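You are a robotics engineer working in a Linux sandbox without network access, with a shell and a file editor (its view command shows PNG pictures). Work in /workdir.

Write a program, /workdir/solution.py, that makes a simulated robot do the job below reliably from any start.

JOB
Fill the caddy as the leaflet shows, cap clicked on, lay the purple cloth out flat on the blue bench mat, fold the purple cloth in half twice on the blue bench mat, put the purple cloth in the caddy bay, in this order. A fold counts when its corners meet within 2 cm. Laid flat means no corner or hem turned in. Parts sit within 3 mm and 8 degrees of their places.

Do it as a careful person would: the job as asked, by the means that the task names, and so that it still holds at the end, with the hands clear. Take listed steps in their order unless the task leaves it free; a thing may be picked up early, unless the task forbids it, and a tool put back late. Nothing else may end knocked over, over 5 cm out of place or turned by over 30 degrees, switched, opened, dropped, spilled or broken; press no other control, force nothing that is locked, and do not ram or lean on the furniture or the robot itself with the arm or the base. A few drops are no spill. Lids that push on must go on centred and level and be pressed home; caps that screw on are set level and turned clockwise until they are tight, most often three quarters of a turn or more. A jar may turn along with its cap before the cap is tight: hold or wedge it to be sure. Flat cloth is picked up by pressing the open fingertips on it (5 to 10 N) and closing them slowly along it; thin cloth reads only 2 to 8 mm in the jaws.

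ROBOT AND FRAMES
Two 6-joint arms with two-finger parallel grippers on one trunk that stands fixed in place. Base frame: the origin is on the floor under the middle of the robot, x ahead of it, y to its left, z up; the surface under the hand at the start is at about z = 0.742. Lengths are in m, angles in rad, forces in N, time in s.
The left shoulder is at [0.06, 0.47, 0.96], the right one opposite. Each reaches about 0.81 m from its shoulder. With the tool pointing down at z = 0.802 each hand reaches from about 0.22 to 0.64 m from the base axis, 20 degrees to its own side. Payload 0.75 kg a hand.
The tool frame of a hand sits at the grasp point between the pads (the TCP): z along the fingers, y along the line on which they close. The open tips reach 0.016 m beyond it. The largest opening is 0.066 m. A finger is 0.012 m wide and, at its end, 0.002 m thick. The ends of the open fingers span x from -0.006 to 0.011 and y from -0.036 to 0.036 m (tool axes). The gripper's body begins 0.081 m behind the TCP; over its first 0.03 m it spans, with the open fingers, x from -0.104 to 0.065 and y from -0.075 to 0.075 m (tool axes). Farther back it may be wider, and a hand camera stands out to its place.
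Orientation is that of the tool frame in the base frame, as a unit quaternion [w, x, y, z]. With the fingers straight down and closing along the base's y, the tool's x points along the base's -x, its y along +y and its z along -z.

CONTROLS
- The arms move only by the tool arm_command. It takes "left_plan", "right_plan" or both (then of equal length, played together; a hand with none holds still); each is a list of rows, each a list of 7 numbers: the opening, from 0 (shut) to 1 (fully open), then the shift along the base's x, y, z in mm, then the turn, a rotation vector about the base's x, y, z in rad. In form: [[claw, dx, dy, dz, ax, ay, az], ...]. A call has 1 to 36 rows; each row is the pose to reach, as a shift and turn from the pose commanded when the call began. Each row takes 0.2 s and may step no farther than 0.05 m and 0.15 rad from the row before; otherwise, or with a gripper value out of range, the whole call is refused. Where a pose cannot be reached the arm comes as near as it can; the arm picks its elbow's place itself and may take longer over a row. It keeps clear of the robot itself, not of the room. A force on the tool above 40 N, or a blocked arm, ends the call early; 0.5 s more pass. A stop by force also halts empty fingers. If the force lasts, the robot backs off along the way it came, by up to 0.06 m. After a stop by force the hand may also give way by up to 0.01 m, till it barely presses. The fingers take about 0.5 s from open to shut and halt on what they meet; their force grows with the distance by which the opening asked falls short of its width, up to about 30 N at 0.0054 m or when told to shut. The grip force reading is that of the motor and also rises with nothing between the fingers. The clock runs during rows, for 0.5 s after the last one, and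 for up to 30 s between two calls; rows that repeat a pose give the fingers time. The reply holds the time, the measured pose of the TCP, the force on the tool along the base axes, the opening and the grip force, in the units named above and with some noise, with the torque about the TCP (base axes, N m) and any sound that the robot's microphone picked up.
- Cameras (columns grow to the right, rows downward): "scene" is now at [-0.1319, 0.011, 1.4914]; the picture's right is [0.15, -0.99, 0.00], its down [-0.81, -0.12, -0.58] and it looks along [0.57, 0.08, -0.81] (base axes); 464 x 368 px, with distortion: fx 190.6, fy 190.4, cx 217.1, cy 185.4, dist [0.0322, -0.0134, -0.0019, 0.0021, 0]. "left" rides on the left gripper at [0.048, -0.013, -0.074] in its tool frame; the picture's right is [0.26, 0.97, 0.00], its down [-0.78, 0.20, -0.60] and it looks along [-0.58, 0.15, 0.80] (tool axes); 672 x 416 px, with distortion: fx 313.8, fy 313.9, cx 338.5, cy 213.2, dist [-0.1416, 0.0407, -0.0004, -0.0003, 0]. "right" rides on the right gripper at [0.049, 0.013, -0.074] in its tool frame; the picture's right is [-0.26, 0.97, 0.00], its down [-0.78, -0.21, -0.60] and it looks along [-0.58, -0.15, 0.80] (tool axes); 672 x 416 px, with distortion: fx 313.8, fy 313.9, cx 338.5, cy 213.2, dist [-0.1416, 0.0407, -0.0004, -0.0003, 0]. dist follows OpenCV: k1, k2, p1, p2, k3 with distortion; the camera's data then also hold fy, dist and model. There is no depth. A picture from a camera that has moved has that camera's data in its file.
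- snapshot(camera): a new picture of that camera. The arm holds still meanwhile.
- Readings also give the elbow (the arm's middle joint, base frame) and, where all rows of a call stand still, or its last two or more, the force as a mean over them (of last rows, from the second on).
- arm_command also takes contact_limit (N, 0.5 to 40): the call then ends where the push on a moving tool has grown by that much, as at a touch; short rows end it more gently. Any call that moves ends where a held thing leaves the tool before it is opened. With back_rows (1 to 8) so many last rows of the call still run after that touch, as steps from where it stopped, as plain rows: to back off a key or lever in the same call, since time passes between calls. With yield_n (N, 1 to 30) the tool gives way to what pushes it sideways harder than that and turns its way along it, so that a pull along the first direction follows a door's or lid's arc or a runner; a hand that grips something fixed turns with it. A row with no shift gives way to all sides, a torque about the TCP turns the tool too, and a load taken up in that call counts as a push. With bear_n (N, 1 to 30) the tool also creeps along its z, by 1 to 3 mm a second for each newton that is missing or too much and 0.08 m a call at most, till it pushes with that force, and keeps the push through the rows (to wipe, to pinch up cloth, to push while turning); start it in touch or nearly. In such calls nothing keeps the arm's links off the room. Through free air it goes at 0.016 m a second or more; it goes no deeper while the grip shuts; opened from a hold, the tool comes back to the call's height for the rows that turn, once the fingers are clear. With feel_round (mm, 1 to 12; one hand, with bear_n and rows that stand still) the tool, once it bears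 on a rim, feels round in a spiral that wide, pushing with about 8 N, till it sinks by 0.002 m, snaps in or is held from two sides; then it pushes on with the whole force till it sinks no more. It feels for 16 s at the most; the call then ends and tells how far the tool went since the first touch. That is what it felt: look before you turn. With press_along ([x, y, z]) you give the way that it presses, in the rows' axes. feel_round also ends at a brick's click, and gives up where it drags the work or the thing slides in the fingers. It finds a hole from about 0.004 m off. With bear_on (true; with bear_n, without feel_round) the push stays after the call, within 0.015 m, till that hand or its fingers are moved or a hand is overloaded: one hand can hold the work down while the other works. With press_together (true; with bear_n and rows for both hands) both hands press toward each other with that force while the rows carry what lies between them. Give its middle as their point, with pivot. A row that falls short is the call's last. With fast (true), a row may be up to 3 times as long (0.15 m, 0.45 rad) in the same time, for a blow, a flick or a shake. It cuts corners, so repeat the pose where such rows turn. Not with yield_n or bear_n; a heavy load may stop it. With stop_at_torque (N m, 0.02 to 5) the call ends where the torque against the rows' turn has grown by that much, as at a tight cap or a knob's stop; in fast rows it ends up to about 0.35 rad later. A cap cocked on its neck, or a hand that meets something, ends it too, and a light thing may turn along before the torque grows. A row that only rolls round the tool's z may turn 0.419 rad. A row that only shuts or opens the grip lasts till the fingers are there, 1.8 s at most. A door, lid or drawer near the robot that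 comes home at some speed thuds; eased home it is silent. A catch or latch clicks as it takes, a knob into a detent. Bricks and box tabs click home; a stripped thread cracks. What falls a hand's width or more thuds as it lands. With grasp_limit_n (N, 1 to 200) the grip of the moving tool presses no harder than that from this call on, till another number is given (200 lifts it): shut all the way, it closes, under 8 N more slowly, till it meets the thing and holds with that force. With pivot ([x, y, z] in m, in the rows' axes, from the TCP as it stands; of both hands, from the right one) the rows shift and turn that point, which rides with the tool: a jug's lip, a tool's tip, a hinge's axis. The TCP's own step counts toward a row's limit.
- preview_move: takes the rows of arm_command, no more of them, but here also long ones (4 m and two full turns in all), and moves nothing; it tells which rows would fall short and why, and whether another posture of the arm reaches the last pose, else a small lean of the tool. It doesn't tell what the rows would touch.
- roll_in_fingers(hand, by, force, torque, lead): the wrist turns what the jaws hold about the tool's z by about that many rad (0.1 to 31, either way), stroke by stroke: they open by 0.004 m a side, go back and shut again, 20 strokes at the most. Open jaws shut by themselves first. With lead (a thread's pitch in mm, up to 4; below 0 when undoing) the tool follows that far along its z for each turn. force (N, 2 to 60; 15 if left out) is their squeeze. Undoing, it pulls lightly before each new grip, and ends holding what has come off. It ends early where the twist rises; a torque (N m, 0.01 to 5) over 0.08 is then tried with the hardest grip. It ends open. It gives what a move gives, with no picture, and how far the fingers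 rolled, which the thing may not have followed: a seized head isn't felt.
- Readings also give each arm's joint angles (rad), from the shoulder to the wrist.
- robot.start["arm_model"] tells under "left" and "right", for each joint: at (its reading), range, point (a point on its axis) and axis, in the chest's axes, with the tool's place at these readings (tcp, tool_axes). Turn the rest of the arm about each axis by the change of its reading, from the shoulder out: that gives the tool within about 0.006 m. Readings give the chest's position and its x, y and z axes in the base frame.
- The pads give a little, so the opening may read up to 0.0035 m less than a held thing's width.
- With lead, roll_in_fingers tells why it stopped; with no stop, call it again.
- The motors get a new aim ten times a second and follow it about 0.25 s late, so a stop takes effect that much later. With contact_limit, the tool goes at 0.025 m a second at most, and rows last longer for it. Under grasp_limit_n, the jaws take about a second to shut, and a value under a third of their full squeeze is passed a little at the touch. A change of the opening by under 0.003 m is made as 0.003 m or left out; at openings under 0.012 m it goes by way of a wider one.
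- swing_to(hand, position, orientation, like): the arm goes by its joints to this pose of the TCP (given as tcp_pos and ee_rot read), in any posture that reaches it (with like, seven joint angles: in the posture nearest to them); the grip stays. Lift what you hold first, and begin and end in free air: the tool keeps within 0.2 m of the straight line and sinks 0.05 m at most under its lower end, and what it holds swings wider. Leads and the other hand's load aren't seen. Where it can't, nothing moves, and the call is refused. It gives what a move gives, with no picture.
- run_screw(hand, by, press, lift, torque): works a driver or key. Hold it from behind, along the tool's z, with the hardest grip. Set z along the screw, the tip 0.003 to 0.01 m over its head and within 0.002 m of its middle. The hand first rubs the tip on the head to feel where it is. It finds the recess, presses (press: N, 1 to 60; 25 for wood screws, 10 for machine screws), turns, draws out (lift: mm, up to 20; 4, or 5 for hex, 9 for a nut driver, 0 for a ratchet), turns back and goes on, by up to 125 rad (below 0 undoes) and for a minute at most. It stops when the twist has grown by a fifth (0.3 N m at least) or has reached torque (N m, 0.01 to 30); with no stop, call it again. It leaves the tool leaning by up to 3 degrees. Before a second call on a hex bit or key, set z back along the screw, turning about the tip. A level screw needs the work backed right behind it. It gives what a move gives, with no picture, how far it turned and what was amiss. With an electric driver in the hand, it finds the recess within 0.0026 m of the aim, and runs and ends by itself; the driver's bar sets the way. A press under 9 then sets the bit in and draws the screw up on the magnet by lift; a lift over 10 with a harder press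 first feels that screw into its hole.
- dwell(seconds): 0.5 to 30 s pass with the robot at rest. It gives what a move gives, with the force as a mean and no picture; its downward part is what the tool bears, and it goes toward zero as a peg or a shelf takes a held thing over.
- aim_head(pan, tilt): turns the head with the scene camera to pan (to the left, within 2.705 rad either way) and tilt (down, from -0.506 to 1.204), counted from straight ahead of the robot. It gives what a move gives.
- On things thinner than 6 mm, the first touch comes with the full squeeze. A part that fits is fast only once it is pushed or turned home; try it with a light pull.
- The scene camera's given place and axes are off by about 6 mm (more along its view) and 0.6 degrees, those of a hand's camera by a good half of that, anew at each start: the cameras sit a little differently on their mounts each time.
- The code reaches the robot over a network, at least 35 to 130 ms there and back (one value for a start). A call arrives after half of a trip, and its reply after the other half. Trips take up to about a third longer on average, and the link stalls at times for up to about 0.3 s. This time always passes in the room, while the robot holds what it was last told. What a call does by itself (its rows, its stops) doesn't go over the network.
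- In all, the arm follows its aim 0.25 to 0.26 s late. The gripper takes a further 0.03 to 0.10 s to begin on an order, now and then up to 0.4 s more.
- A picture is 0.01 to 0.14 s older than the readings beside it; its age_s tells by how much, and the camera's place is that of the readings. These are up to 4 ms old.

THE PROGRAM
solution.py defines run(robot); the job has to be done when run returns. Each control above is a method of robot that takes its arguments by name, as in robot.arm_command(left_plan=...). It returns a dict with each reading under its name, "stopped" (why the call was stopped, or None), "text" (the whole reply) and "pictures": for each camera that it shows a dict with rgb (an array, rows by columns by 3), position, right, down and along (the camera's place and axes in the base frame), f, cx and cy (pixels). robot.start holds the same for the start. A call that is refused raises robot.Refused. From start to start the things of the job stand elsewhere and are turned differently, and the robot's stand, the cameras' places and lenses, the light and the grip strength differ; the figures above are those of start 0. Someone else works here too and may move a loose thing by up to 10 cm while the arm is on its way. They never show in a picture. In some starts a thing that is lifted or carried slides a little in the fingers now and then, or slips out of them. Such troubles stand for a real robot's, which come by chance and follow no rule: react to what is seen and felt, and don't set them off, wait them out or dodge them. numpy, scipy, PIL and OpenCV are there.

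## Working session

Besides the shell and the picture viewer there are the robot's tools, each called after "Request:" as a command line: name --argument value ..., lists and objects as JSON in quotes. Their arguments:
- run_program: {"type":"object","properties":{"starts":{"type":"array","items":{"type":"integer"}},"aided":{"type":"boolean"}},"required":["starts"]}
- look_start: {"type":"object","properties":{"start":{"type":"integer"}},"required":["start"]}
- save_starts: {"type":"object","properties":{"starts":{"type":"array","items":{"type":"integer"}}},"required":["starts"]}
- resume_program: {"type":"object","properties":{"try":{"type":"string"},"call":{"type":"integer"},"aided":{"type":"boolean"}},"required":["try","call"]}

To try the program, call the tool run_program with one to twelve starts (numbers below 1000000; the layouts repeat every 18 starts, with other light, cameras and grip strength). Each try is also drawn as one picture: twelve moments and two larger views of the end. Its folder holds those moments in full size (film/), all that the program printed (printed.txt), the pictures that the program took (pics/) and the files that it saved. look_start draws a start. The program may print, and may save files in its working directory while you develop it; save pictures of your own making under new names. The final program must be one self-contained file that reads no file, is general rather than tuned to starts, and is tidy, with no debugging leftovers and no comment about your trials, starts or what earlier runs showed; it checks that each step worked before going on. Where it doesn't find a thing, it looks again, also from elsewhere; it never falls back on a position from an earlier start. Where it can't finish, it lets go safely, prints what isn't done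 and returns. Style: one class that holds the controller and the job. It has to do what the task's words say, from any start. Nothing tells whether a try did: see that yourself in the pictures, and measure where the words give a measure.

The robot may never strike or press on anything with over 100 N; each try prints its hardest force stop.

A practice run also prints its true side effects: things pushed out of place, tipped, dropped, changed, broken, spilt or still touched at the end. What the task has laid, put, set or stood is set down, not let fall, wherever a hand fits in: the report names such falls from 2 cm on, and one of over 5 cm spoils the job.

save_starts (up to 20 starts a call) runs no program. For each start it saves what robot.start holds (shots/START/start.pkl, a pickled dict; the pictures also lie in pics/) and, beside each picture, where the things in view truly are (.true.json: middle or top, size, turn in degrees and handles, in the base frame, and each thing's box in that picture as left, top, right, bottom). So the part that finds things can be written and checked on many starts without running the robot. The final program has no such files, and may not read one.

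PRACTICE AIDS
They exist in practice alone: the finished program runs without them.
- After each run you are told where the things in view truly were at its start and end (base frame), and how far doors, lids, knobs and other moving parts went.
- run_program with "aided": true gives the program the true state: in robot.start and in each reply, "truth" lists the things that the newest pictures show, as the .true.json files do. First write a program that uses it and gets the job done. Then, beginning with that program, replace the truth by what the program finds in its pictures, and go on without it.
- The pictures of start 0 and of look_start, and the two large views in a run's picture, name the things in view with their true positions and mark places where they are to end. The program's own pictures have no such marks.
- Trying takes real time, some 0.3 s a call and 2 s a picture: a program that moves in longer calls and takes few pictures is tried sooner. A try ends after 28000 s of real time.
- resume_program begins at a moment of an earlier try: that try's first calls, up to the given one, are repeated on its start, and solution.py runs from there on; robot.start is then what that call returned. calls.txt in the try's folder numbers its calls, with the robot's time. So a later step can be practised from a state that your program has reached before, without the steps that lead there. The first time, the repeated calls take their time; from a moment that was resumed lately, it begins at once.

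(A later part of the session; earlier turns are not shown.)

```bash
cd /workdir; cat src/10_geom.py; cat src/30_cloth_vision.py
```

```text
"""Fill the cleaning caddy, then spread the purple cloth, fold it twice and stow it."""
from types import SimpleNamespace

import cv2
import numpy as np
from scipy.ndimage import gaussian_filter1d, maximum_filter1d
from scipy.spatial import cKDTree
from scipy.spatial.transform import Rotation

SIDES = ("left", "right")
UP = np.array([0.0, 0.0, 1.0])

# The bench and its things (m). The caddy's x axis points from its bay to its sockets.
BENCH = 0.742
MAT_HALF = np.array([0.29, 0.34])
CADDY_HALF = np.array([0.135, 0.100])
RIM_HEIGHT, DIVIDER_HEIGHT, FOAM_HEIGHT, FLOOR_HEIGHT = 0.030, 0.029, 0.0278, 0.004
FOAM_NEAR, FOAM_FAR, FOAM_SIDE = 0.0674, 0.1325, 0.0975
SOCKETS = {"bottle": (0.1001, 0.060, 0.0157), "tube": (0.1001, 0.0, 0.0117), "brush": (0.1001, -0.060, 0.0087)}
PROFILES = {  # From the foot up: radius and height in mm, and the colour of the surface that begins there.
    "bottle": [(15, 0, "azure"), (15, 27.6, "light"), (15.4, 27.7, "light"), (15.4, 66, "azure"), (15, 66.1, "azure"),
               (15, 70.2, "azure"), (9.6, 74.4, "light"), (9.6, 86.5, "light"), (6, 86.8, "light"), (6, 98, "light")],
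    "tube": [(11, 0, "light"), (11, 31.5, "light"), (11.4, 31.6, "light"), (11.4, 62.2, "light"), (11, 62.3, "light"),
             (11, 71.9, "green"), (12, 72, "green"), (12, 84, "green")],
    "brush": [(8, 0, "orange"), (8, 60, "orange"), (6.4, 65.8, "light"), (6.1, 76, "dark"), (9, 95.6, "dark"),
              (7, 103, "dark")],
    "cap": [(12.5, 0, "light"), (12.5, 28, "light")],
}
GRIP_HEIGHTS = {"bottle": 0.058, "tube": 0.060, "brush": 0.056, "cap": 0.023}
CAP_SEAT, STAND_OFF = 0.073, 0.075
LEAFLET_HALF, LEAFLET_TOP, LEAFLET_FOOT = 0.21, np.array([0.134, 0.0, 0.265]), 0.193
CLOTH, STITCH = 0.30, 0.002

# The robot.
JOINTS = [0, 1, 3, 4, 5, 6]
DEAD_BAND = np.array([0.005, 0.013, 0.005, 0.002, 0.002, 0.003])
OPENING, TIP = 0.066, np.array([0.003, 0.0, 0.016])
FINGER_EDGE = np.array([[13.1, 11.8, -8.0], [8.3, 0.5, 16.8], [-1.6, 0.1, 15.6], [-17.7, 4.4, -30.0]]) / 1000
FINGER_BULK = np.array([[8.3, 2.5, 16.8], [8.3, 0, 16.8], [-1.6, 0, 15.6], [-1.6, 2.5, 15.6], [-25, 6, -50],
                        [16, 5, -50], [15, 19, -21], [15, 40, -30], [15, 50, -48], [-22, 50, -48]]) / 1000
ARM_ERRORS = np.r_[0.025, 0.02, 0.025, 0.06, 0.04, 0.06, 0.04, 0.05, 0.04, [0.0015] * 3, [0.004] * 3]
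POSE_NOISE = np.r_[[0.0012] * 3, [0.004] * 3]


class Trouble(Exception):
    """A step could not be done."""


# ---------------------------------------------------------------- geometry

def unit(vectors):
    vectors = np.asarray(vectors, float)
    return vectors / np.maximum(np.linalg.norm(vectors, axis=-1, keepdims=True), 1e-12)


def cross(first, second):
    """The cross product of level vectors."""
    return first[..., 0] * second[..., 1] - first[..., 1] * second[..., 0]


def bearing(angles):
    """Level unit vectors at these headings."""
    angles = np.asarray(angles, float)
    return np.stack([np.cos(angles), np.sin(angles), 0 * angles], -1)


def turn(vector):
    """The rotation matrix of a rotation vector."""
    return cv2.Rodrigues(np.array(vector, float))[0]


def frame(position=(0, 0, 0), axes=np.eye(3)):
    pose = np.eye(4)
    pose[:3, :3], pose[:3, 3] = axes, position
    return pose


def flat_frame(place):
    """The frame of a thing that stands on the bench at (x, y, yaw)."""
    return frame((place[0], place[1], BENCH), turn(UP * place[2]))


def carry(pose, points):
    return np.asarray(points, float) @ pose[:3, :3].T + pose[:3, 3]


def nudge(pose, change):
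    """Shift a pose, and turn it about its own origin, both along the base's axes."""
    return frame(pose[:3, 3] + change[:3], turn(change[3:]) @ pose[:3, :3])


def shifted(pose, shift):
    return frame(pose[:3, 3] + shift, pose[:3, :3])


def difference(start, end):
    """The change that nudges one pose to another."""
    return np.r_[end[:3, 3] - start[:3, 3], Rotation.from_matrix(end[:3, :3] @ start[:3, :3].T).as_rotvec()]


def tool_pose(position, heading=0.0, lean=0.0, roll=0.0):
    """Fingers down and leaning out towards a heading, then rolled about their own axis."""
    return frame(position, turn(UP * heading) @ turn((0, -lean, 0)) @ turn(UP * roll) @ np.diag([-1.0, 1.0, -1.0]))


def slopes(function, at, step=1e-5):
    """A function's value, and its derivatives along the last axis."""
    value = function(at)
    return value, np.stack([(function(at + step * axis) - value) / step for axis in np.eye(len(at))], -1)


def chain(arm, angles):
    """The tool's pose and the arm's Jacobian at these joint angles."""
    pose, points, axes = np.eye(4), [], []
    for point, axis, angle in zip(arm.points, arm.axes, angles - arm.home):
        points.append(carry(pose, point))
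        axes.append(pose[:3, :3] @ axis)
        swing = turn(axis * angle)
        pose = pose @ frame(point - swing @ point, swing)
    pose = pose @ arm.home_pose
    return pose, np.vstack([np.cross(axes, pose[:3, 3] - np.array(points)).T, np.transpose(axes)])


def bent_chain(arm, angles, errors):
    """The tool's pose with the joints' offsets, their sag under the arm's weight and the hand's own offset."""
    true_angles = angles + errors[:6]
    true_angles[[1, 2, 4]] -= errors[6:9] * chain(arm, angles)[1][2, [1, 2, 4]]
    pose, jacobian = chain(arm, true_angles)
    return pose @ nudge(np.eye(4), errors[9:]), jacobian


def joint_angles(arm, pose, guess, errors=np.zeros(15)):
    """The angles that bring the tool nearest to a pose, and by how much they miss it."""
    angles = np.array(guess, float)
    for _ in range(40):
        reached, jacobian = bent_chain(arm, angles, errors)
        miss = difference(reached, pose)
        if np.abs(miss).max() < 2e-5:
            break
        step = np.linalg.solve(jacobian.T @ jacobian + 1e-4 * np.eye(6), jacobian.T @ miss)
        angles = np.clip(angles + step * min(1.0, 0.3 / max(np.abs(step).max(), 1e-9)), *arm.limits.T)
    return angles, np.linalg.norm(miss[:3]) + 0.1 * np.linalg.norm(miss[3:])



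def lattice(corner, *sides, spacing=0.01):
    """Points that fill a line, a parallelogram or a block, from one corner and the sides that meet there."""
    points = np.array([corner], float)
    for side in np.array(sides, float):
        steps = np.linspace(0, 1, int(np.linalg.norm(side) / spacing) + 2)
        points = (points[:, None] + steps[:, None] * side).reshape(-1, 3)
    return points


def hand_points(gap):
    """Points on the fingers, the gripper's body and its camera, in the tool's frame."""
    pieces = [lattice((-0.104, -0.078, z), (0.169, 0, 0), (0, 0.156, 0), spacing=0.014) for z in (-0.081, -0.11)]
    pieces.append(lattice((0.03, -0.035, -0.08), (0.04, 0, 0), (0, 0.07, 0), (0, 0, 0.015), spacing=0.016))
    for share in np.linspace(0, 1, 11):
        section = lattice((-0.004 - 0.026 * share, gap / 2, 0.016 - 0.097 * share), (0.013 + 0.035 * share, 0, 0),
                          (0, 0.003 + 0.04 * share, 0), spacing=0.014)
        pieces += [section, section * (1, -1, 1)]
    return np.vstack(pieces)


def leaflet_points():
    """Points on the leaflet's easel, in the frame of its lower front edge."""
    corner, across = np.array([0, -LEAFLET_HALF, 0]), np.array([0, 2 * LEAFLET_HALF, 0])
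    back = LEAFLET_TOP - (LEAFLET_FOOT, 0, 0)
    ends = [lattice(corner + end + share * LEAFLET_TOP, ((1 - share) * LEAFLET_FOOT, 0, 0))
            for end in (0, across) for share in np.linspace(0, 1, 27)]
    return np.vstack([lattice(corner, across, LEAFLET_TOP), lattice(corner + (LEAFLET_FOOT, 0, 0), across, back), *ends])


def caddy_points():
    """Points on the caddy's rim and its foam block."""
    rim = [lattice((*start, RIM_HEIGHT), (*(end - start), 0), spacing=0.006)
           for start, end, _ in rectangle_sides(-CADDY_HALF, CADDY_HALF)]
    foam = lattice((FOAM_NEAR - 0.003, -FOAM_SIDE, DIVIDER_HEIGHT), (FOAM_FAR - FOAM_NEAR, 0, 0), (0, 2 * FOAM_SIDE, 0))
    return np.vstack([*rim, foam])


def profile_of(name):
    """A part's radii, heights and colours."""
    radii, heights, colours = zip(*PROFILES[name])
    return np.array(radii) / 1000, np.array(heights) / 1000, colours


def part_points(name):
    """Points on a part's surface."""
    radii, heights, _ = profile_of(name)
    levels = np.r_[heights, np.arange(0, heights[-1], 0.008)]
    rings = np.interp(levels, heights, radii)[:, None, None] * bearing(np.arange(12) * np.pi / 6)
    return (rings + levels[:, None, None] * UP).reshape(-1, 3)


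def rectangle_sides(low, high):
    """A rectangle's sides, anticlockwise, with their outward normals."""
    corners = np.array([high, (low[0], high[1]), low, (high[0], low[1])])
    return zip(corners, np.roll(corners, -1, 0), np.array([(0, 1), (-1, 0), (0, -1), (1, 0)]))


def tip_pose(point, heading=0.0, lean=0.0, roll=0.0):
    """The tool's pose with the fingertips at a point."""
    return tool_pose(point, heading, lean, roll) @ frame(-TIP)


def cloth_outline(views, low=(0.08, -0.6), high=(0.76, 0.7), cell=0.0015):
    """The cloth's outline on the bench, anticlockwise in even steps, and where the pictures confirm it."""
    grid = ground_grid(low, high, cell, BENCH + 0.002)
    cloth, bare = 0.0, 0.0
    for view in views:
        pixels = project(view, grid)
        weight = sample(view.clear, pixels) * (0.3 / np.linalg.norm(grid - view.pose[:3, 3], axis=-1)) ** 3
        purple = sample(view.maps["purple"], pixels)
        cloth = cloth + weight * purple
        bare = bare + weight * (1 - purple) * sample(np.maximum(view.maps["mat"], view.maps["light"]), pixels)
    mask = (cloth > 1.2 * bare + 0.01).astype(np.uint8)
    contours = cv2.findContours(cv2.morphologyEx(mask, cv2.MORPH_OPEN, np.ones((3, 3), np.uint8)),
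                                cv2.RETR_EXTERNAL, cv2.CHAIN_APPROX_NONE)[0]
    contour = max(contours, key=cv2.contourArea, default=None)
    if contour is None or cv2.contourArea(contour) * cell ** 2 < 0.001:
        return None
    points = gaussian_filter1d(contour[:, 0, ::-1] * cell + low, 1.0, axis=0, mode="wrap")
    lengths = np.r_[0, np.cumsum(np.linalg.norm(np.roll(points, -1, 0) - points, axis=1))]
    points = np.transpose([np.interp(np.arange(0, lengths[-1], STITCH), lengths[:-1], values, period=lengths[-1])
                           for values in points.T])
    along = unit(np.roll(points, -2, 0) - np.roll(points, 2, 0))
    outward = np.c_[along[:, 1], -along[:, 0]]
    seen = sample(bare.astype(np.float32), ((points + 0.005 * outward - low) / cell)[:, ::-1]) > 0.01
    return SimpleNamespace(points=points + cell / 2 * outward, seen=seen, area=cv2.contourArea(contour) * cell ** 2,
                           centre=np.argwhere(cv2.drawContours(0 * mask, [contour], 0, 1, -1)).mean(0) * cell + low)


def cloth_corners(outline):
    """The points of an outline that may be corners, best first, each with its hems' directions and straight lengths."""
    points, count = outline.points, len(outline.points)
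    ahead, behind = unit(np.roll(points, -6, 0) - points), unit(np.roll(points, 6, 0) - points)
    bend = np.pi - np.arctan2(cross(ahead, behind), np.sum(ahead * behind, 1)) % (2 * np.pi)
    corners = []
    for index in np.flatnonzero((bend > 0.8) & (bend == maximum_filter1d(bend, 11, mode="wrap"))):
        hems, runs, anchors = [], [], []
        for way in (1, -1):
            stretch = points[(index + way * np.arange(2, count // 2)) % count]
            seen = np.cumprod(outline.seen[(index + way * np.arange(2, count // 2)) % count])
            run = 6
            while run < seen.sum() and np.abs(cross(stretch[:run] - stretch[0], unit(stretch[run] - stretch[0]))).max() < 0.0025:
                run += 1
            near = stretch[:min(run - 1, 20)]
            direction = np.linalg.svd(near - near.mean(0))[2][0]
            hems.append(direction * np.sign(direction @ (near[-1] - near[0])))
            runs.append((run + 2) * STITCH * seen[5])
            anchors.append(near.mean(0))
        angle = np.arctan2(cross(*hems), hems[0] @ hems[1])
        if not 0.35 < angle < 2.3:
            continue
        point = anchors[0] + hems[0] * cross(anchors[1] - anchors[0], hems[1]) / cross(*hems)
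        blunt = np.linalg.norm(point - points[index])
        score = (np.exp(-((angle - np.pi / 2) / 0.3) ** 2 / 2) * ramp(blunt, 0.012, 0.003)
                 * np.prod(0.3 + 0.7 * ramp(np.array(runs), 0.015, 0.06)))
        corners.append(SimpleNamespace(point=point if blunt < 0.005 else points[index], index=index, hems=np.array(hems),
                                       runs=np.array(runs), angle=angle, score=score, inward=unit(hems[0] + hems[1])))
    return sorted(corners, key=lambda corner: -corner.score)
```

```bash
cd /workdir; cat src/40_robot.py
```

```text
class CaddyJob:
    """The controller of both arms, and the job."""

    # ------------------------------------------------------------ state and readings

    def __init__(self, robot):
        self.robot = robot
        self.reading = robot.start
        self.arms = {side: self.make_arm(side) for side in SIDES}
        self.slots = {"left": slice(0, 15), "right": slice(15, 30), "mat": slice(30, 33), "caddy": slice(33, 36)}
        self.belief = np.zeros(36)
        self.doubt = None
        self.leaflet = None
        self.parts, self.seated = {}, []
        self.held = None

    def make_arm(self, side):
        start = self.robot.start
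        model, chest = start["arm_model"][side], np.array(start["chest position"])
        arm = SimpleNamespace(
            home=np.array(model["at"])[JOINTS], points=np.array(model["point"])[JOINTS] + chest,
            axes=unit(np.array(model["axis"])[JOINTS]), limits=np.array(model["range"])[JOINTS],
            home_pose=frame(model["tcp"] + chest, Rotation.from_matrix(np.transpose(model["tool_axes"])).as_matrix()),
            grip=1.0)
        arm.angles, arm.command = arm.home.copy(), arm.home.copy()
        arm.given_mount = arm.mount = np.linalg.inv(arm.home_pose) @ self.camera_pose(start["pictures"][side])
        return arm

    @staticmethod
    def camera_pose(picture):
        axes = np.c_[picture["right"], picture["down"], picture["along"]]
        return frame(picture["position"], Rotation.from_matrix(axes).as_matrix())

    def take_reading(self, reply):
        self.reading = reply
        for side, arm in self.arms.items():
            angles = np.array(reply[side + "_joint angles"])[JOINTS]
            pose, jacobian = chain(arm, angles)
            arm.angles = angles + np.linalg.pinv(jacobian[:3]) @ (reply[side + "_tcp_pos"] - pose[:3, 3])

    def tool(self, side):
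        """Where the tool truly is."""
        return bent_chain(self.arms[side], self.arms[side].angles, self.belief[self.slots[side]])[0]

    def gap(self, side):
        return self.reading[side + "_finger_gap"]

    def landmark(self, name):
        return flat_frame(self.belief[self.slots[name]])

    # ------------------------------------------------------------ motion

    def angles_for(self, side, pose, guess=None):
        arm = self.arms[side]
        return joint_angles(arm, pose, arm.angles if guess is None else guess, self.belief[self.slots[side]])

    def send(self, commands, grips=None, **options):
        """Play joint commands as rows; False if the arm stopped or fell short."""
        rows = {side: np.array([self.arms[side].command, *path]) for side, path in commands.items()}
        strides = np.max([[np.linalg.norm(difference(*(chain(self.arms[side], end)[0] for end in ends)).reshape(2, 3),
                                          axis=1) / (0.046, 0.135) for ends in zip(path, path[1:])]
                          for side, path in rows.items()], (0, 2))
        times = np.concatenate([np.linspace(row, row + 1, int(stride) + 2)[1:] for row, stride in enumerate(strides)])
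        for first in range(0, len(times), 36):
            plans = {}
            for side, path in rows.items():
                arm, plan = self.arms[side], plans.setdefault(side + "_plan", [])
                origin = chain(arm, arm.command)[0]
                openings = np.broadcast_to((grips or {}).get(side, arm.grip), len(strides))
                for time in times[first:first + 36]:
                    arm.command = np.array([np.interp(time, range(len(path)), joint) for joint in path.T])
                    arm.grip = float(openings[int(np.ceil(time)) - 1])
                    change = difference(origin, chain(arm, arm.command)[0])
                    plan.append([arm.grip, *(change[:3] * 1000).tolist(), *change[3:].tolist()])
            self.take_reading(self.robot.arm_command(**plans, **options))
            if self.reading["stopped"] or "short" in self.reading["text"]:
                for side in commands:
                    self.arms[side].command = self.arms[side].angles.copy()
                return False
        return True

    def move(self, paths, step=0.04, grips=None, free=True, **options):
        """Take the tools through true poses, leading each joint by its friction's dead band."""
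        paths = {side: [self.tool(side), *path] for side, path in paths.items()}
        changes = {side: np.array([difference(*ends) for ends in zip(path, path[1:])]) for side, path in paths.items()}
        lengths = np.max([np.linalg.norm(change.reshape(-1, 2, 3), axis=2) / (step, 0.12)
                          for change in changes.values()], (0, 2))
        times = np.concatenate([np.linspace(leg, leg + 1, int(length) + 2)[1:] for leg, length in enumerate(lengths)])
        last = times[-1] - (times[-2] if len(times) > 1 else 0.0)
        times = np.r_[times[:-1], times[-1] - last * np.array([0.4, 0.12, 0.0])]
        commands, leads = {}, {}
        for side, path in paths.items():
            arm, commands[side] = self.arms[side], []
            angles = anchor = arm.angles
            lead = np.clip(arm.command - angles, -DEAD_BAND, DEAD_BAND)
            for time in times:
                leg = int(np.ceil(time)) - 1
                angles = self.angles_for(side, nudge(path[leg], changes[side][leg] * (time - leg)), angles)[0]
                moved = np.abs(angles - anchor) > 0.001
                lead, anchor = np.where(moved, np.sign(angles - anchor) * DEAD_BAND, lead), np.where(moved, angles, anchor)
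                commands[side].append(angles + lead)
            leads[side] = lead
        done = self.send(commands, grips, **options)
        for side in paths if done and free else ():
            self.arms[side].command = self.arms[side].angles + leads[side]
        return done

    def go(self, side, *poses, grip=None, **options):
        return self.move({side: poses}, grips=None if grip is None else {side: grip}, **options)

    def set_grip(self, side, grip, **options):
        return self.send({side: [self.arms[side].command]}, {side: grip}, **options)

    def trim(self, side, point, goal):
        """Bring a point that rides with the tool over a goal, by the waist and the wrist, whose friction is least."""
        arm, joints = self.arms[side], [0, 4]
        for _ in range(5):
            spot, rates = slopes(lambda angles: carry(bent_chain(arm, angles, self.belief[self.slots[side]])[0], point),
                                 arm.angles)
            if np.linalg.norm((goal - spot)[:2]) < 0.0004:
                break
            change = np.linalg.solve(rates[:2, joints], (goal - spot)[:2])
            command, before = arm.command.copy(), arm.angles
            slack = (command - before)[joints] * np.sign(change)
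            command[joints] += change + np.sign(change) * np.maximum(0.6 * DEAD_BAND[joints] - slack, 0) * (np.abs(change) > 0.0007)
            self.send({side: [command]})
            moved = np.abs(arm.angles - before) > 0.0006
            arm.command = np.where(moved, arm.angles + np.sign(arm.angles - before) * DEAD_BAND, arm.command)
            print('      trim',((goal-spot)[:2]*1000).round(1),(change*1000).round(1),((arm.angles-before)*1000).round(1))

    def obstacles(self, *skipped):
        """The things on the bench, as a tree of points."""
        points = [carry(self.leaflet, leaflet_points())]
        points += [] if "caddy" in skipped else [carry(self.landmark("caddy"), caddy_points())]
        points += [carry(pose, part_points(name)) for name, pose in self.parts.items() if name not in skipped]
        return cKDTree(np.vstack(points))

    @staticmethod
    def clearance(obstacles, points, poses, spacing=0.012):
        """How near points that ride with the tool come to the obstacles on the way through these poses."""
        way = [poses[0]]
        for start, end in zip(poses, poses[1:]):
            change = difference(start, end)
            count = int((np.linalg.norm(change[:3]) + 0.15 * np.linalg.norm(change[3:])) / spacing) + 1
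            way += [nudge(start, change * (index + 1) / count) for index in range(count)]
        placed = np.vstack([carry(pose, points) for pose in way])
        return min(obstacles.query(placed, distance_upper_bound=0.03)[0].min(), placed[:, 2].min() - BENCH + 0.012, 0.03)

    def reaches(self, side, *poses):
        """Whether the arm gets to these poses without being stretched straight."""
        angles = self.arms[side].home * (0, 1, 1, 0, 0.5, 0) + np.r_[self.heading(side, poses[0][:3, 3]), np.zeros(5)]
        for pose in poses:
            angles, miss = self.angles_for(side, pose, angles)
            if miss > 0.001 or angles[2] < 0.65 or angles[4] < 0.25:
                return False
        return True

    def heading(self, side, point):
        """The direction in which an arm points when it reaches for a point."""
        return np.arctan2(*(np.asarray(point) - self.arms[side].points[0])[1::-1])

    def travel(self, side, goal, grip=None):
        """Go to a pose by the shortest of several ways that keeps the hand and its load clear of the things."""
        start, obstacles = self.tool(side), self.obstacles(*self.held[:1] if self.held else ())
        points = hand_points(max(self.gap(side), (grip or 0) * OPENING))
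        if self.held:
            points = np.vstack([points, carry(self.held[1], part_points(self.held[0]))])
        wanted = min(0.025, *(self.clearance(obstacles, points, [end]) - 0.002 for end in (start, goal)))
        best = (-np.inf, None)
        for height, retreat in ((0, 0), (0.88, 0), (0.94, 0), (0.94, 0.06), (1.0, 0.06), (1.0, 0.14), (1.1, 0.14)):
            way = [shifted(end, UP * max(height - end[2, 3], 0) - retreat * bearing(self.heading(side, end[:3, 3])))
                   for end in (start, goal) if height] + [goal]
            room = self.clearance(obstacles, points, [start, *way], 0.02)
            if room > best[0] and (not height or self.reaches(side, *way[:2])):
                best = room, way
            if best[0] >= wanted:
                break
        print('    travel',len(best[1]),round(best[0],3),round(wanted,3))
        self.go(side, *best[1], grip=grip)

    def park(self, *sides):
        self.move({side: [tool_pose((0.3, 0.5 if side == "left" else -0.55, 1.05))] for side in sides})

    # ------------------------------------------------------------ looking

    def snapshot(self, camera):
        picture = self.robot.snapshot(camera=camera)["pictures"][camera]
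        return self.make_view(camera, picture)

    def make_view(self, camera, picture):
        rgb = cv2.GaussianBlur(picture["rgb"].astype(np.float32), (0, 0), 0.7)
        view = SimpleNamespace(camera=camera, rgb=rgb, maps=colour_maps(rgb), pose=self.camera_pose(picture),
                               focal=np.array([picture["f"], picture.get("fy", picture["f"])]),
                               centre=np.array([picture["cx"], picture["cy"]]),
                               distortion=picture.get("dist", np.zeros(5)), clear=np.ones(rgb.shape[:2], np.float32))
        if camera in SIDES:
            view.angles, view.gap = self.arms[camera].angles, self.gap(camera)
        return view

    def fit_mount(self, side, views):
        """Find how the camera sits on its hand from the outline of the open fingers."""
        arm, edges = self.arms[side], finger_edges(views[0].gap)
        brightest = SimpleNamespace(**vars(views[0]))
        brightest.rgb = np.max([view.rgb for view in views], 0)
        brightest.maps = colour_maps(brightest.rgb)

        def mount(change):
            return arm.given_mount @ nudge(np.eye(4), change)
        fit = fit_edges(brightest, lambda change: outline_pixels(brightest, edges, np.eye(4), mount(change)),
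                        edges.colours, np.diag([0.003, 0.003, 0.007, 0.005, 0.005, 0.005]) ** 2, 0.5)
        arm.mount = mount(fit.found)
        return fit

    def register(self, view):
        """Correct a hand picture's pose, and the belief about arm, mat and caddy, by the edges it shows."""
        side, arm = view.camera, self.arms[view.camera]
        view.clear = view.past_fingers = finger_mask(view, arm.mount, view.gap, 4)
        view.pose = bent_chain(arm, view.angles, self.belief[self.slots[side]])[0] @ arm.mount
        if self.held:
            view.clear = hide(view, carry(self.tool(side) @ self.held[1], part_points(self.held[0])), 8).clear

        def tool_at(errors):
            return bent_chain(arm, view.angles, errors)[0]
        errors = self.belief[self.slots[side]]
        tool = tool_at(errors)
        link = np.zeros((12, 36))
        link[:6, self.slots[side]] = slopes(lambda values: difference(tool, tool_at(values)), errors)[1]
        link[6:, 30:] = np.eye(6)
        spread = link @ self.doubt @ link.T + np.diag(np.r_[POSE_NOISE, np.zeros(6)] ** 2)
        mat = mat_edges()
        caddy = caddy_edges(carry(np.linalg.inv(self.landmark("caddy")) @ tool, arm.mount[:3, 3]))

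        def place(change):
            camera, places = nudge(tool, change[:6]) @ arm.mount, self.belief[30:] + change[6:]
            return np.concatenate([outline_pixels(view, mat, flat_frame(places[:3]), camera),
                                   outline_pixels(view, caddy, flat_frame(places[3:]), camera)], 1)
        fit = fit_edges(view, place, np.r_[mat.colours, caddy.colours], spread)
        gain = self.doubt @ link.T @ np.linalg.inv(spread)
        self.belief = self.belief + gain @ fit.found
        self.doubt = self.doubt - gain @ (spread - fit.spread) @ gain.T
        view.tool = nudge(tool, fit.found[:6])
        view.pose, view.clear = view.tool @ arm.mount, view.past_fingers
        return fit

    def look(self, side):
        view = self.snapshot(side)
        fit = self.register(view)
        print('    look',(fit.found*1000).round(1),int(fit.heed.sum()),fit.in_view.sum())
        return view

    @staticmethod
    def find_landmark(view, name):
        """Where the mat, the caddy or the leaflet stands in the head's picture, and how well it fits there."""
        if name == "mat":
            half, reach, height = MAT_HALF, 12, 0.0
            patches = [(-half, half, {"mat": 3, "light": -1})]
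        elif name == "caddy":
            (x, y), reach, height = CADDY_HALF, 40, RIM_HEIGHT
            patches = [((-x, -y), (FOAM_NEAR, y), {"light": 1, "mat": -2}),
                       ((FOAM_NEAR, -y), (x, y), {"dark": 2, "light": -1, "mat": -2}),
                       ((-x - 0.02, -y - 0.02), (x + 0.02, y + 0.02), {"mat": 1})]
        else:
            y, reach, height = LEAFLET_HALF, 28, 0.0
            patches = [((0, -y), (0.1, y), {"light": 1, "mat": -3}), ((-0.04, -y), (0, y), {"mat": 2}),
                       ((0, -y - 0.04), (0.06, y + 0.04), {"mat": 1})]
        place = best_placement(view, patches, np.radians(np.arange(-reach, reach + 1, 4)), BENCH + height)
        eye = carry(np.linalg.inv(flat_frame(place)), view.pose[:3, 3])
        edges = {"mat": mat_edges(), "caddy": caddy_edges(eye), "leaflet": leaflet_edges()}[name]
        fit = fit_edges(view, lambda change: outline_pixels(view, edges, flat_frame(place + change)),
                        edges.colours, np.diag([0.012, 0.012, 0.03]) ** 2)
        return place + fit.found, fit.heed.mean()

    def forget_errors(self):
        """Doubt the arms and the landmarks as much as before the first hand picture."""
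        self.doubt = np.diag(np.r_[ARM_ERRORS, ARM_ERRORS, [0.004, 0.004, 0.015] * 2] ** 2)
        for axis in (30, 31):
            self.doubt[np.ix_([axis, axis + 3], [axis, axis + 3])] += 0.010 ** 2
        self.doubt[30, 30] += 0.008 ** 2

    def survey(self):
        """Find the bench's things and learn how the right arm truly stands."""
        self.park(*SIDES)
        scene = self.snapshot("scene")
        caddy, leaflet = self.find_landmark(scene, "caddy")[0], self.find_landmark(scene, "leaflet")[0]
        self.leaflet = flat_frame(leaflet)
        bare = hide(hide(scene, carry(self.leaflet, leaflet_points())), carry(flat_frame(caddy), caddy_points()))
        self.belief[30:] = np.r_[self.find_landmark(bare, "mat")[0], caddy]
        views = []
        for pose in self.lookouts():
            self.travel("right", pose)
            views.append(self.snapshot("right"))
        self.fit_mount("right", views)
        for _ in range(2):
            self.forget_errors()
            for view in views:
                self.register(view)
        self.leaflet = self.landmark("caddy") @ np.linalg.inv(flat_frame(caddy)) @ self.leaflet
        self.find_parts(views, PROFILES)

    def lookouts(self):
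        """Poses from which the right hand sees the caddy and the mat around it."""
        x, y = self.belief[33:35]
        return [tool_pose((x + ahead, y + aside, height), heading, lean) for ahead, aside, height, heading, lean in
                ((-0.02, -0.10, 1.0, 0.7, 0.05), (0.06, -0.07, 1.0, 0.0, 0.45), (0.0, 0.03, 0.96, -0.4, -0.1),
                 (0.03, 0.13, 1.0, 0.2, 0.4), (0.0, 0.18, 1.0, 0.6, 0.05))]
```

```bash
cd /workdir; cat src/60_cloth.py; cat dev/e9.py; cat dev/rec.py; cat dev/mk.sh dev/lg.sh
```

```text
    # ------------------------------------------------------------ the cloth

    def survey_left(self):
        """Learn how the left arm truly stands."""
        x, y = self.belief[33:35]
        views = []
        for ahead, aside, height, heading, lean in ((0.0, 0.62, 1.0, -0.8, 0.1), (0.0, 0.5, 1.0, 0.1, -0.1),
                                                     (0.0, 0.3, 1.0, -1.2, 0.3), (-0.02, 0.26, 0.95, -0.7, 0.1)):
            self.travel("left", tool_pose((x + ahead, y + aside, height), heading, lean))
            views.append(self.snapshot("left"))
        self.fit_mount("left", views)
        for view in views[::-1]:
            fit = self.register(view)
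            print('    left',(fit.found*1000).round(1),int(fit.heed.sum()),fit.in_view.sum())

    def view_cloth(self, side, centre):
        """Take two pictures of the cloth from above and trace its outline."""
        arm, target, views = self.arms[side], np.r_[centre, BENCH], []
        for swing in (-0.45, 0.45):
            for lean in np.arange(-0.2, 0.7, 0.1):
                camera = tool_pose((0, 0, 0), self.heading(side, target) + swing, lean) @ arm.mount
                ray = camera[:3, :3] @ (0, -0.28, 1)
                pose = frame(target + ray * 0.39 / ray[2], camera[:3, :3]) @ np.linalg.inv(arm.mount)
                if self.reaches(side, pose):
                    break
            self.travel(side, pose, grip=1.0)
            views.append(self.look(side))
        return cloth_outline(views)

    def touch_pose(self, side, point, headings, gap=0.0):
        """The steepest pose at one of these headings that sets the fingertips on a point with room to spare."""
        obstacles, points, best = self.obstacles(), hand_points(gap), (-np.inf, None)
        for lean in np.arange(0.0, 0.8, 0.1):
            for heading in headings:
                pose = tip_pose((*point, BENCH + 0.002), heading, lean)
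                way = [shifted(pose, UP * 0.06), shifted(pose, UP * 0.004)]
                room = self.clearance(obstacles, points, way)
                if room > best[0] and self.reaches(side, *way):
                    best = room + 0.001, pose
                    if room > 0.008:
                        return pose
        if best[0] < 0.003:
            raise Trouble("the cloth is out of reach")
        return best[1]

    def bear(self, changes, grips=None, force=6):
        """Keep the fingertips pressed down through rows of shifts and turns about them."""
        commands = {}
        for side, rows in changes.items():
            arm = self.arms[side]
            tips = chain(arm, arm.command)[0] @ frame(TIP)
            commands[side] = [joint_angles(arm, nudge(tips, row) @ frame(-TIP), arm.command)[0] for row in rows]
        return self.send(commands, grips, bear_n=force, press_along=[0, 0, -1])

    def press(self, poses, force=6, level=False):
        """Set the fingertips down and press them on the cloth, both alike if asked."""
        self.move({side: [shifted(pose, UP * 0.006)] for side, pose in poses.items()}, step=0.015)
        self.bear({side: np.zeros((6, 6)) for side in poses}, force=force)
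        for _ in range(3 * level):
            axes = {side: self.tool(side)[:3, 1] for side in poses}
            turns = {side: np.cross(UP, axis) * (axis[2] + 0.004 * np.sign(axis[2]))
                     for side, axis in axes.items() if abs(axis[2]) > 0.007}
            if turns:
                self.bear({side: [np.r_[0, 0, 0, change]] * 3 for side, change in turns.items()}, force=force)
        print('    pressed',[(difference(pose,self.tool(side))*1000).round(1) for side,pose in poses.items()])

    def lift(self, sides, height=0.06):
        self.move({side: [shifted(self.tool(side), UP * height)] for side in sides}, step=0.015)

    def close_up(self, side, corner):
        """A corner as the hand's camera shows it from close by, placed as the arm's readings see it."""
        view = self.look(side)
        view.pose = self.tool(side) @ self.arms[side].mount
        outline = cloth_outline([view], corner.point - 0.12, corner.point + 0.12, 0.001)
        near = [found for found in (cloth_corners(outline) if outline else [])
                if np.linalg.norm(found.point - corner.point) < 0.022 and found.inward @ corner.inward > 0.85]
        print('    close',[((found.point-corner.point)*1000).round(1) for found in near])
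        return near[0] if near else corner

    def slide(self, corners, goals):
        """Press a fingertip on each of these corners and draw it along the bench."""
        starts, ends = {}, {}
        for side, corner in corners.items():
            def pose_at(point):
                return self.touch_pose(side, point, self.heading(side, np.r_[point, 0]) + np.array([0, 0.5, -0.5]))
            self.travel(side, shifted(pose_at(corner.point), UP * 0.075), grip=0.7)
            corner = self.close_up(side, corner)
            starts[side], ends[side] = pose_at(corner.point + 0.018 * corner.inward), pose_at(goals[side])
            self.go(side, shifted(starts[side], UP * 0.04), grip=0.0, step=0.01)
        self.press(starts, 5)
        self.move({side: [pose] for side, pose in ends.items()}, step=0.012, free=False, bear_n=5, press_along=[0, 0, -1])
        print('    slid',[(difference(pose,self.tool(side))*1000).round(1) for side,pose in ends.items()])
        self.lift(corners, 0.08)

    def pinch(self, poses, width, force=6):
        """Press the open fingertips on the cloth and close them slowly along it."""
        self.press(poses, force, level=True)
        grips = np.r_[np.linspace(width / OPENING, 0, int(width / 0.0045) + 1)[1:], 0, 0]
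        self.bear({side: np.zeros((len(grips), 6)) for side in poses}, dict.fromkeys(poses, grips), force)
        print('    pinched',[((difference(pose,self.tool(side))*1000).round(1),self.gap(side)) for side,pose in poses.items()])
        self.lift(poses, 0.03)
def near(outline,p):
    cs=cloth_corners(outline); c=min(cs,key=lambda c:np.linalg.norm(c.point-p[:2]))
    print('   corner',c.point,'off',((c.point-p[:2])*1000).round(0),'score',round(c.score,2),'runs',c.runs,'rank',[x is c for x in cs].index(True))
    if np.linalg.norm(c.point-p[:2])>0.03:
        q=outline.points[np.argmin(np.linalg.norm(outline.points-p[:2],axis=1))]; i=unit(outline.centre-q)
        c=SimpleNamespace(point=q,inward=i,hems=np.array([i,i]))
    return c
def hang(job,r,o,C,cy,x0,w=0.048):
    poses={}
    for s,k,h in (('right',2,1),('left',3,0)):
        c=near(o,C[k])
        def pose_for(c):
            B,A=c.hems[h],c.hems[1-h]; A=np.array([-B[1],B[0]])*np.sign(cross(B,c.inward))
            return job.touch_pose(s,c.point+B*(0.008+w/2)+A*0.012,[np.arctan2(A[1],A[0])],w)
        job.travel(s,shifted(pose_for(c),UP*0.07),grip=w/OPENING)
        poses[s]=pose_for(job.close_up(s,c))
    job.pinch(poses,w)
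    for s in SIDES: job.snapshot(s)
    tips={s:carry(job.tool(s),TIP) for s in SIDES}; half=np.linalg.norm(tips['left']-tips['right'])/2; print('   half',half)
    def both(x,z,lean=0.0): return {s:tip_pose((x,cy+sg*half,z),-sg*np.pi/2,lean) for s,sg in SG}
    xe=x0+0.3-0.056-0.01
    job.lift(SIDES,0.05)
    run2(job,both(x0+0.1,0.98,0.2),both(x0-0.03,1.04,0.2),step=0.03); job.snapshot('scene'); corners(r)
    end={s:job.touch_pose(s,(xe+0.03,cy+sg*half),[-sg*np.pi/2],w) for s,sg in SG}; end={s:shifted(p,(-0.03,0,0)) for s,p in end.items()}
    run2(job,both(x0-0.03,1.0,0.2),{s:shifted(p,(-0.04,0,0.03)) for s,p in end.items()},step=0.02)
    job.press(end,3); job.snapshot('scene'); corners(r)
    n=10; job.bear({s:[np.array([0.04,sg*0.006,0,0,0,0])*(i+1)/n for i in range(n)] for s,sg in SG},{s:np.linspace(0,w/OPENING,n+1)[1:] for s in SIDES},3)
    job.lift(SIDES,0.08)
def main(r):
    job=CaddyJob(r); r.job=job
    job.survey(); job.travel('right',tool_pose((0.3,-0.45,1.0))); job.survey_left()
    mat=job.belief[30:32]; cy=np.clip(0,mat[1]+0.09,mat[1]+0.18); x0=mat[0]-0.29+0.008
    o=job.view_cloth('left',r.truth['purple cloth']['centre'][:2]); C=corners(r)
    job.slide({'left':near(o,C[2])},{'left':np.array([x0+0.10,max(cy-0.12,-0.12)])})
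    o=job.view_cloth('left',(x0+0.15,cy+0.03)); C=corners(r)
    job.slide({'left':near(o,C[3]),'right':near(o,C[2])},{s:np.array([x0+0.26,cy+sg*0.15]) for s,sg in SG})
    job.travel('right',tool_pose((0.3,-0.45,1.0)))
    o=job.view_cloth('left',(x0+0.15,cy)); C=corners(r)
    hang(job,r,o,C,cy,x0)
    job.travel('right',tool_pose((0.3,-0.45,1.0)))
    o=job.view_cloth('left',(x0+0.15,cy)); C=corners(r)

# ---- development harness
import pickle, time, builtins
np.set_printoptions(precision=4,suppress=True,linewidth=200)
_f=open('log.txt','w')
def print(*a,**k): builtins.print(*a,**k,file=_f,flush=True)
class Rec:
    def __init__(s,robot):
        s.robot=robot; s.start=robot.start; s.Refused=robot.Refused; s.log=[]; s.truth={}; s.job=None; s.keep('start',{},robot.start)
    def keep(s,name,kw,r):
        for t in r.get('truth') or []: s.truth[t['name']]=t
        r=dict(r)
        if 'pictures' in r: r['pictures']={c:dict(p,rgb=cv2.imencode('.png',np.ascontiguousarray(p['rgb'][...,::-1]))[1].tobytes()) for c,p in r['pictures'].items()}
        if s.job is not None: r['state']=pickle.dumps({k:v for k,v in vars(s.job).items() if k not in('robot','reading')})
        s.log.append((name,kw,r))
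    def __getattr__(s,name):
        def f(**kw):
            t=time.time(); r=getattr(s.robot,name)(**kw); r['wall']=time.time()-t
            s.keep(name,kw,r)
            if 'clock' in r:
                keys=('clock','left_','right_','chest','head pan')
                extra=' | '.join(l for l in r['text'].split('\n') if not l.startswith(keys) and 'joints allow' not in l)
                hs=[h for h in SIDES if h+'_plan' in kw]
                print(f"  #{len(s.log)-1} t={r['clock']} {name}",*[f"{h[0]} n={len(kw[h+'_plan'])} p={r[h+'_tcp_pos']} F={r[h+'_contact_force']} gap={r[h+'_finger_gap']} gf={r[h+'_finger_force']}" for h in hs],{k:v for k,v in kw.items() if not k.endswith('_plan')} or '',f"w={r['wall']:.1f}",extra[:300])
            else: print(f"  #{len(s.log)-1} {name} {kw if name=='snapshot' else ''}")
            return r
        return f
    def save(s): pickle.dump(s.log,open('log.pkl','wb'))
def run(robot):
    r=Rec(robot)
    try: main(r)
    except Exception:
        import traceback; traceback.print_exc(file=_f); builtins.print(traceback.format_exc()[-600:])
    finally: r.save()
_B=[[0.642,-0.187],[0.648,-0.327],[0.667,-0.368],[0.497,-0.221],[0.631,-0.42],[0.647,-0.424],[0.472,-0.297],[0.524,-0.116],[0.514,-0.4],[0.522,-0.335],[0.729,-0.419],[0.661,-0.244],[0.5,-0.089],[0.531,-0.405],[0.588,-0.456],[0.437,-0.096],[0.549,-0.109],[0.605,-0.136]]
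def layout(r): return int(np.argmin(np.linalg.norm(np.array(_B)-r.truth['screen cleaner bottle']['centre'][:2],axis=1)))
def corners(r):
    c=r.truth['purple cloth']; C=np.array(c['own_corners']); print('CLOTH',C.round(3).tolist(),'sides',np.linalg.norm(C-np.roll(C,-1,0),axis=1).round(3),{k:v for k,v in c.items() if k not in('name','centre','corners','own_corners','box')}); return C
def resumed(r,run,start,call):
    """job with the state saved at a snapshot of an earlier try; call counts in that try's own log"""
    log=pickle.load(open(f'/workdir/runs/{run:03d}_start{start}/log.pkl','rb'))
    job=CaddyJob.__new__(CaddyJob); job.__dict__.update(pickle.loads(log[call][2]['state'])); job.robot=r; r.job=job
    job.reading=next((x[2] for x in log[call::-1] if 'left_tcp_pos' in x[2]))
    for x in log[:call+1]:
        for t in x[2].get('truth') or []: r.truth[t['name']]=t
    return job
def reach_pose(job,side,p,lo=0.0,roll=0.0):
    h=job.heading(side,p)
    for lean in np.arange(lo,0.95,0.1):
        pose=tip_pose(p,h,lean,roll)
        if job.reaches(side,pose,shifted(pose,UP*0.06)): return pose
    raise Trouble('unreachable')
def overview(job,r,c,side='left'):
    p=np.array([c[0],c[1],1.08]); h=job.heading(side,p); p-=0.08*bearing(h)
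    job.travel(side,tool_pose(p,h,-0.25),grip=1.0); job.look(side); return corners(r)
def level_pose(job,side,p,h):
    for lean in np.arange(0,0.8,0.05):
        pose=tip_pose(np.r_[p[:2],BENCH+0.002],h,lean)
        if job.reaches(side,pose,shifted(pose,UP*0.05)): print('    lean',round(lean,2)); return pose
    raise Trouble('unreachable')
def run2(job,*ps,**kw): return job.move({s:[p[s] for p in ps] for s in ps[0]},**kw)
SG=(('left',1),('right',-1))
#!/bin/sh
cd /workdir; cat src/*.py dev/rec.py dev/$1.py > solution.py; python3 -m py_compile solution.py && echo built
#!/bin/sh
grep -v 'snapshot\|travel\|    look' /workdir/runs/0$1*/log.txt -h | sed 's/, .press_along.: \[0, 0, -1\]//; s/ arm_command//' | cut -c1-${2:-230}
```

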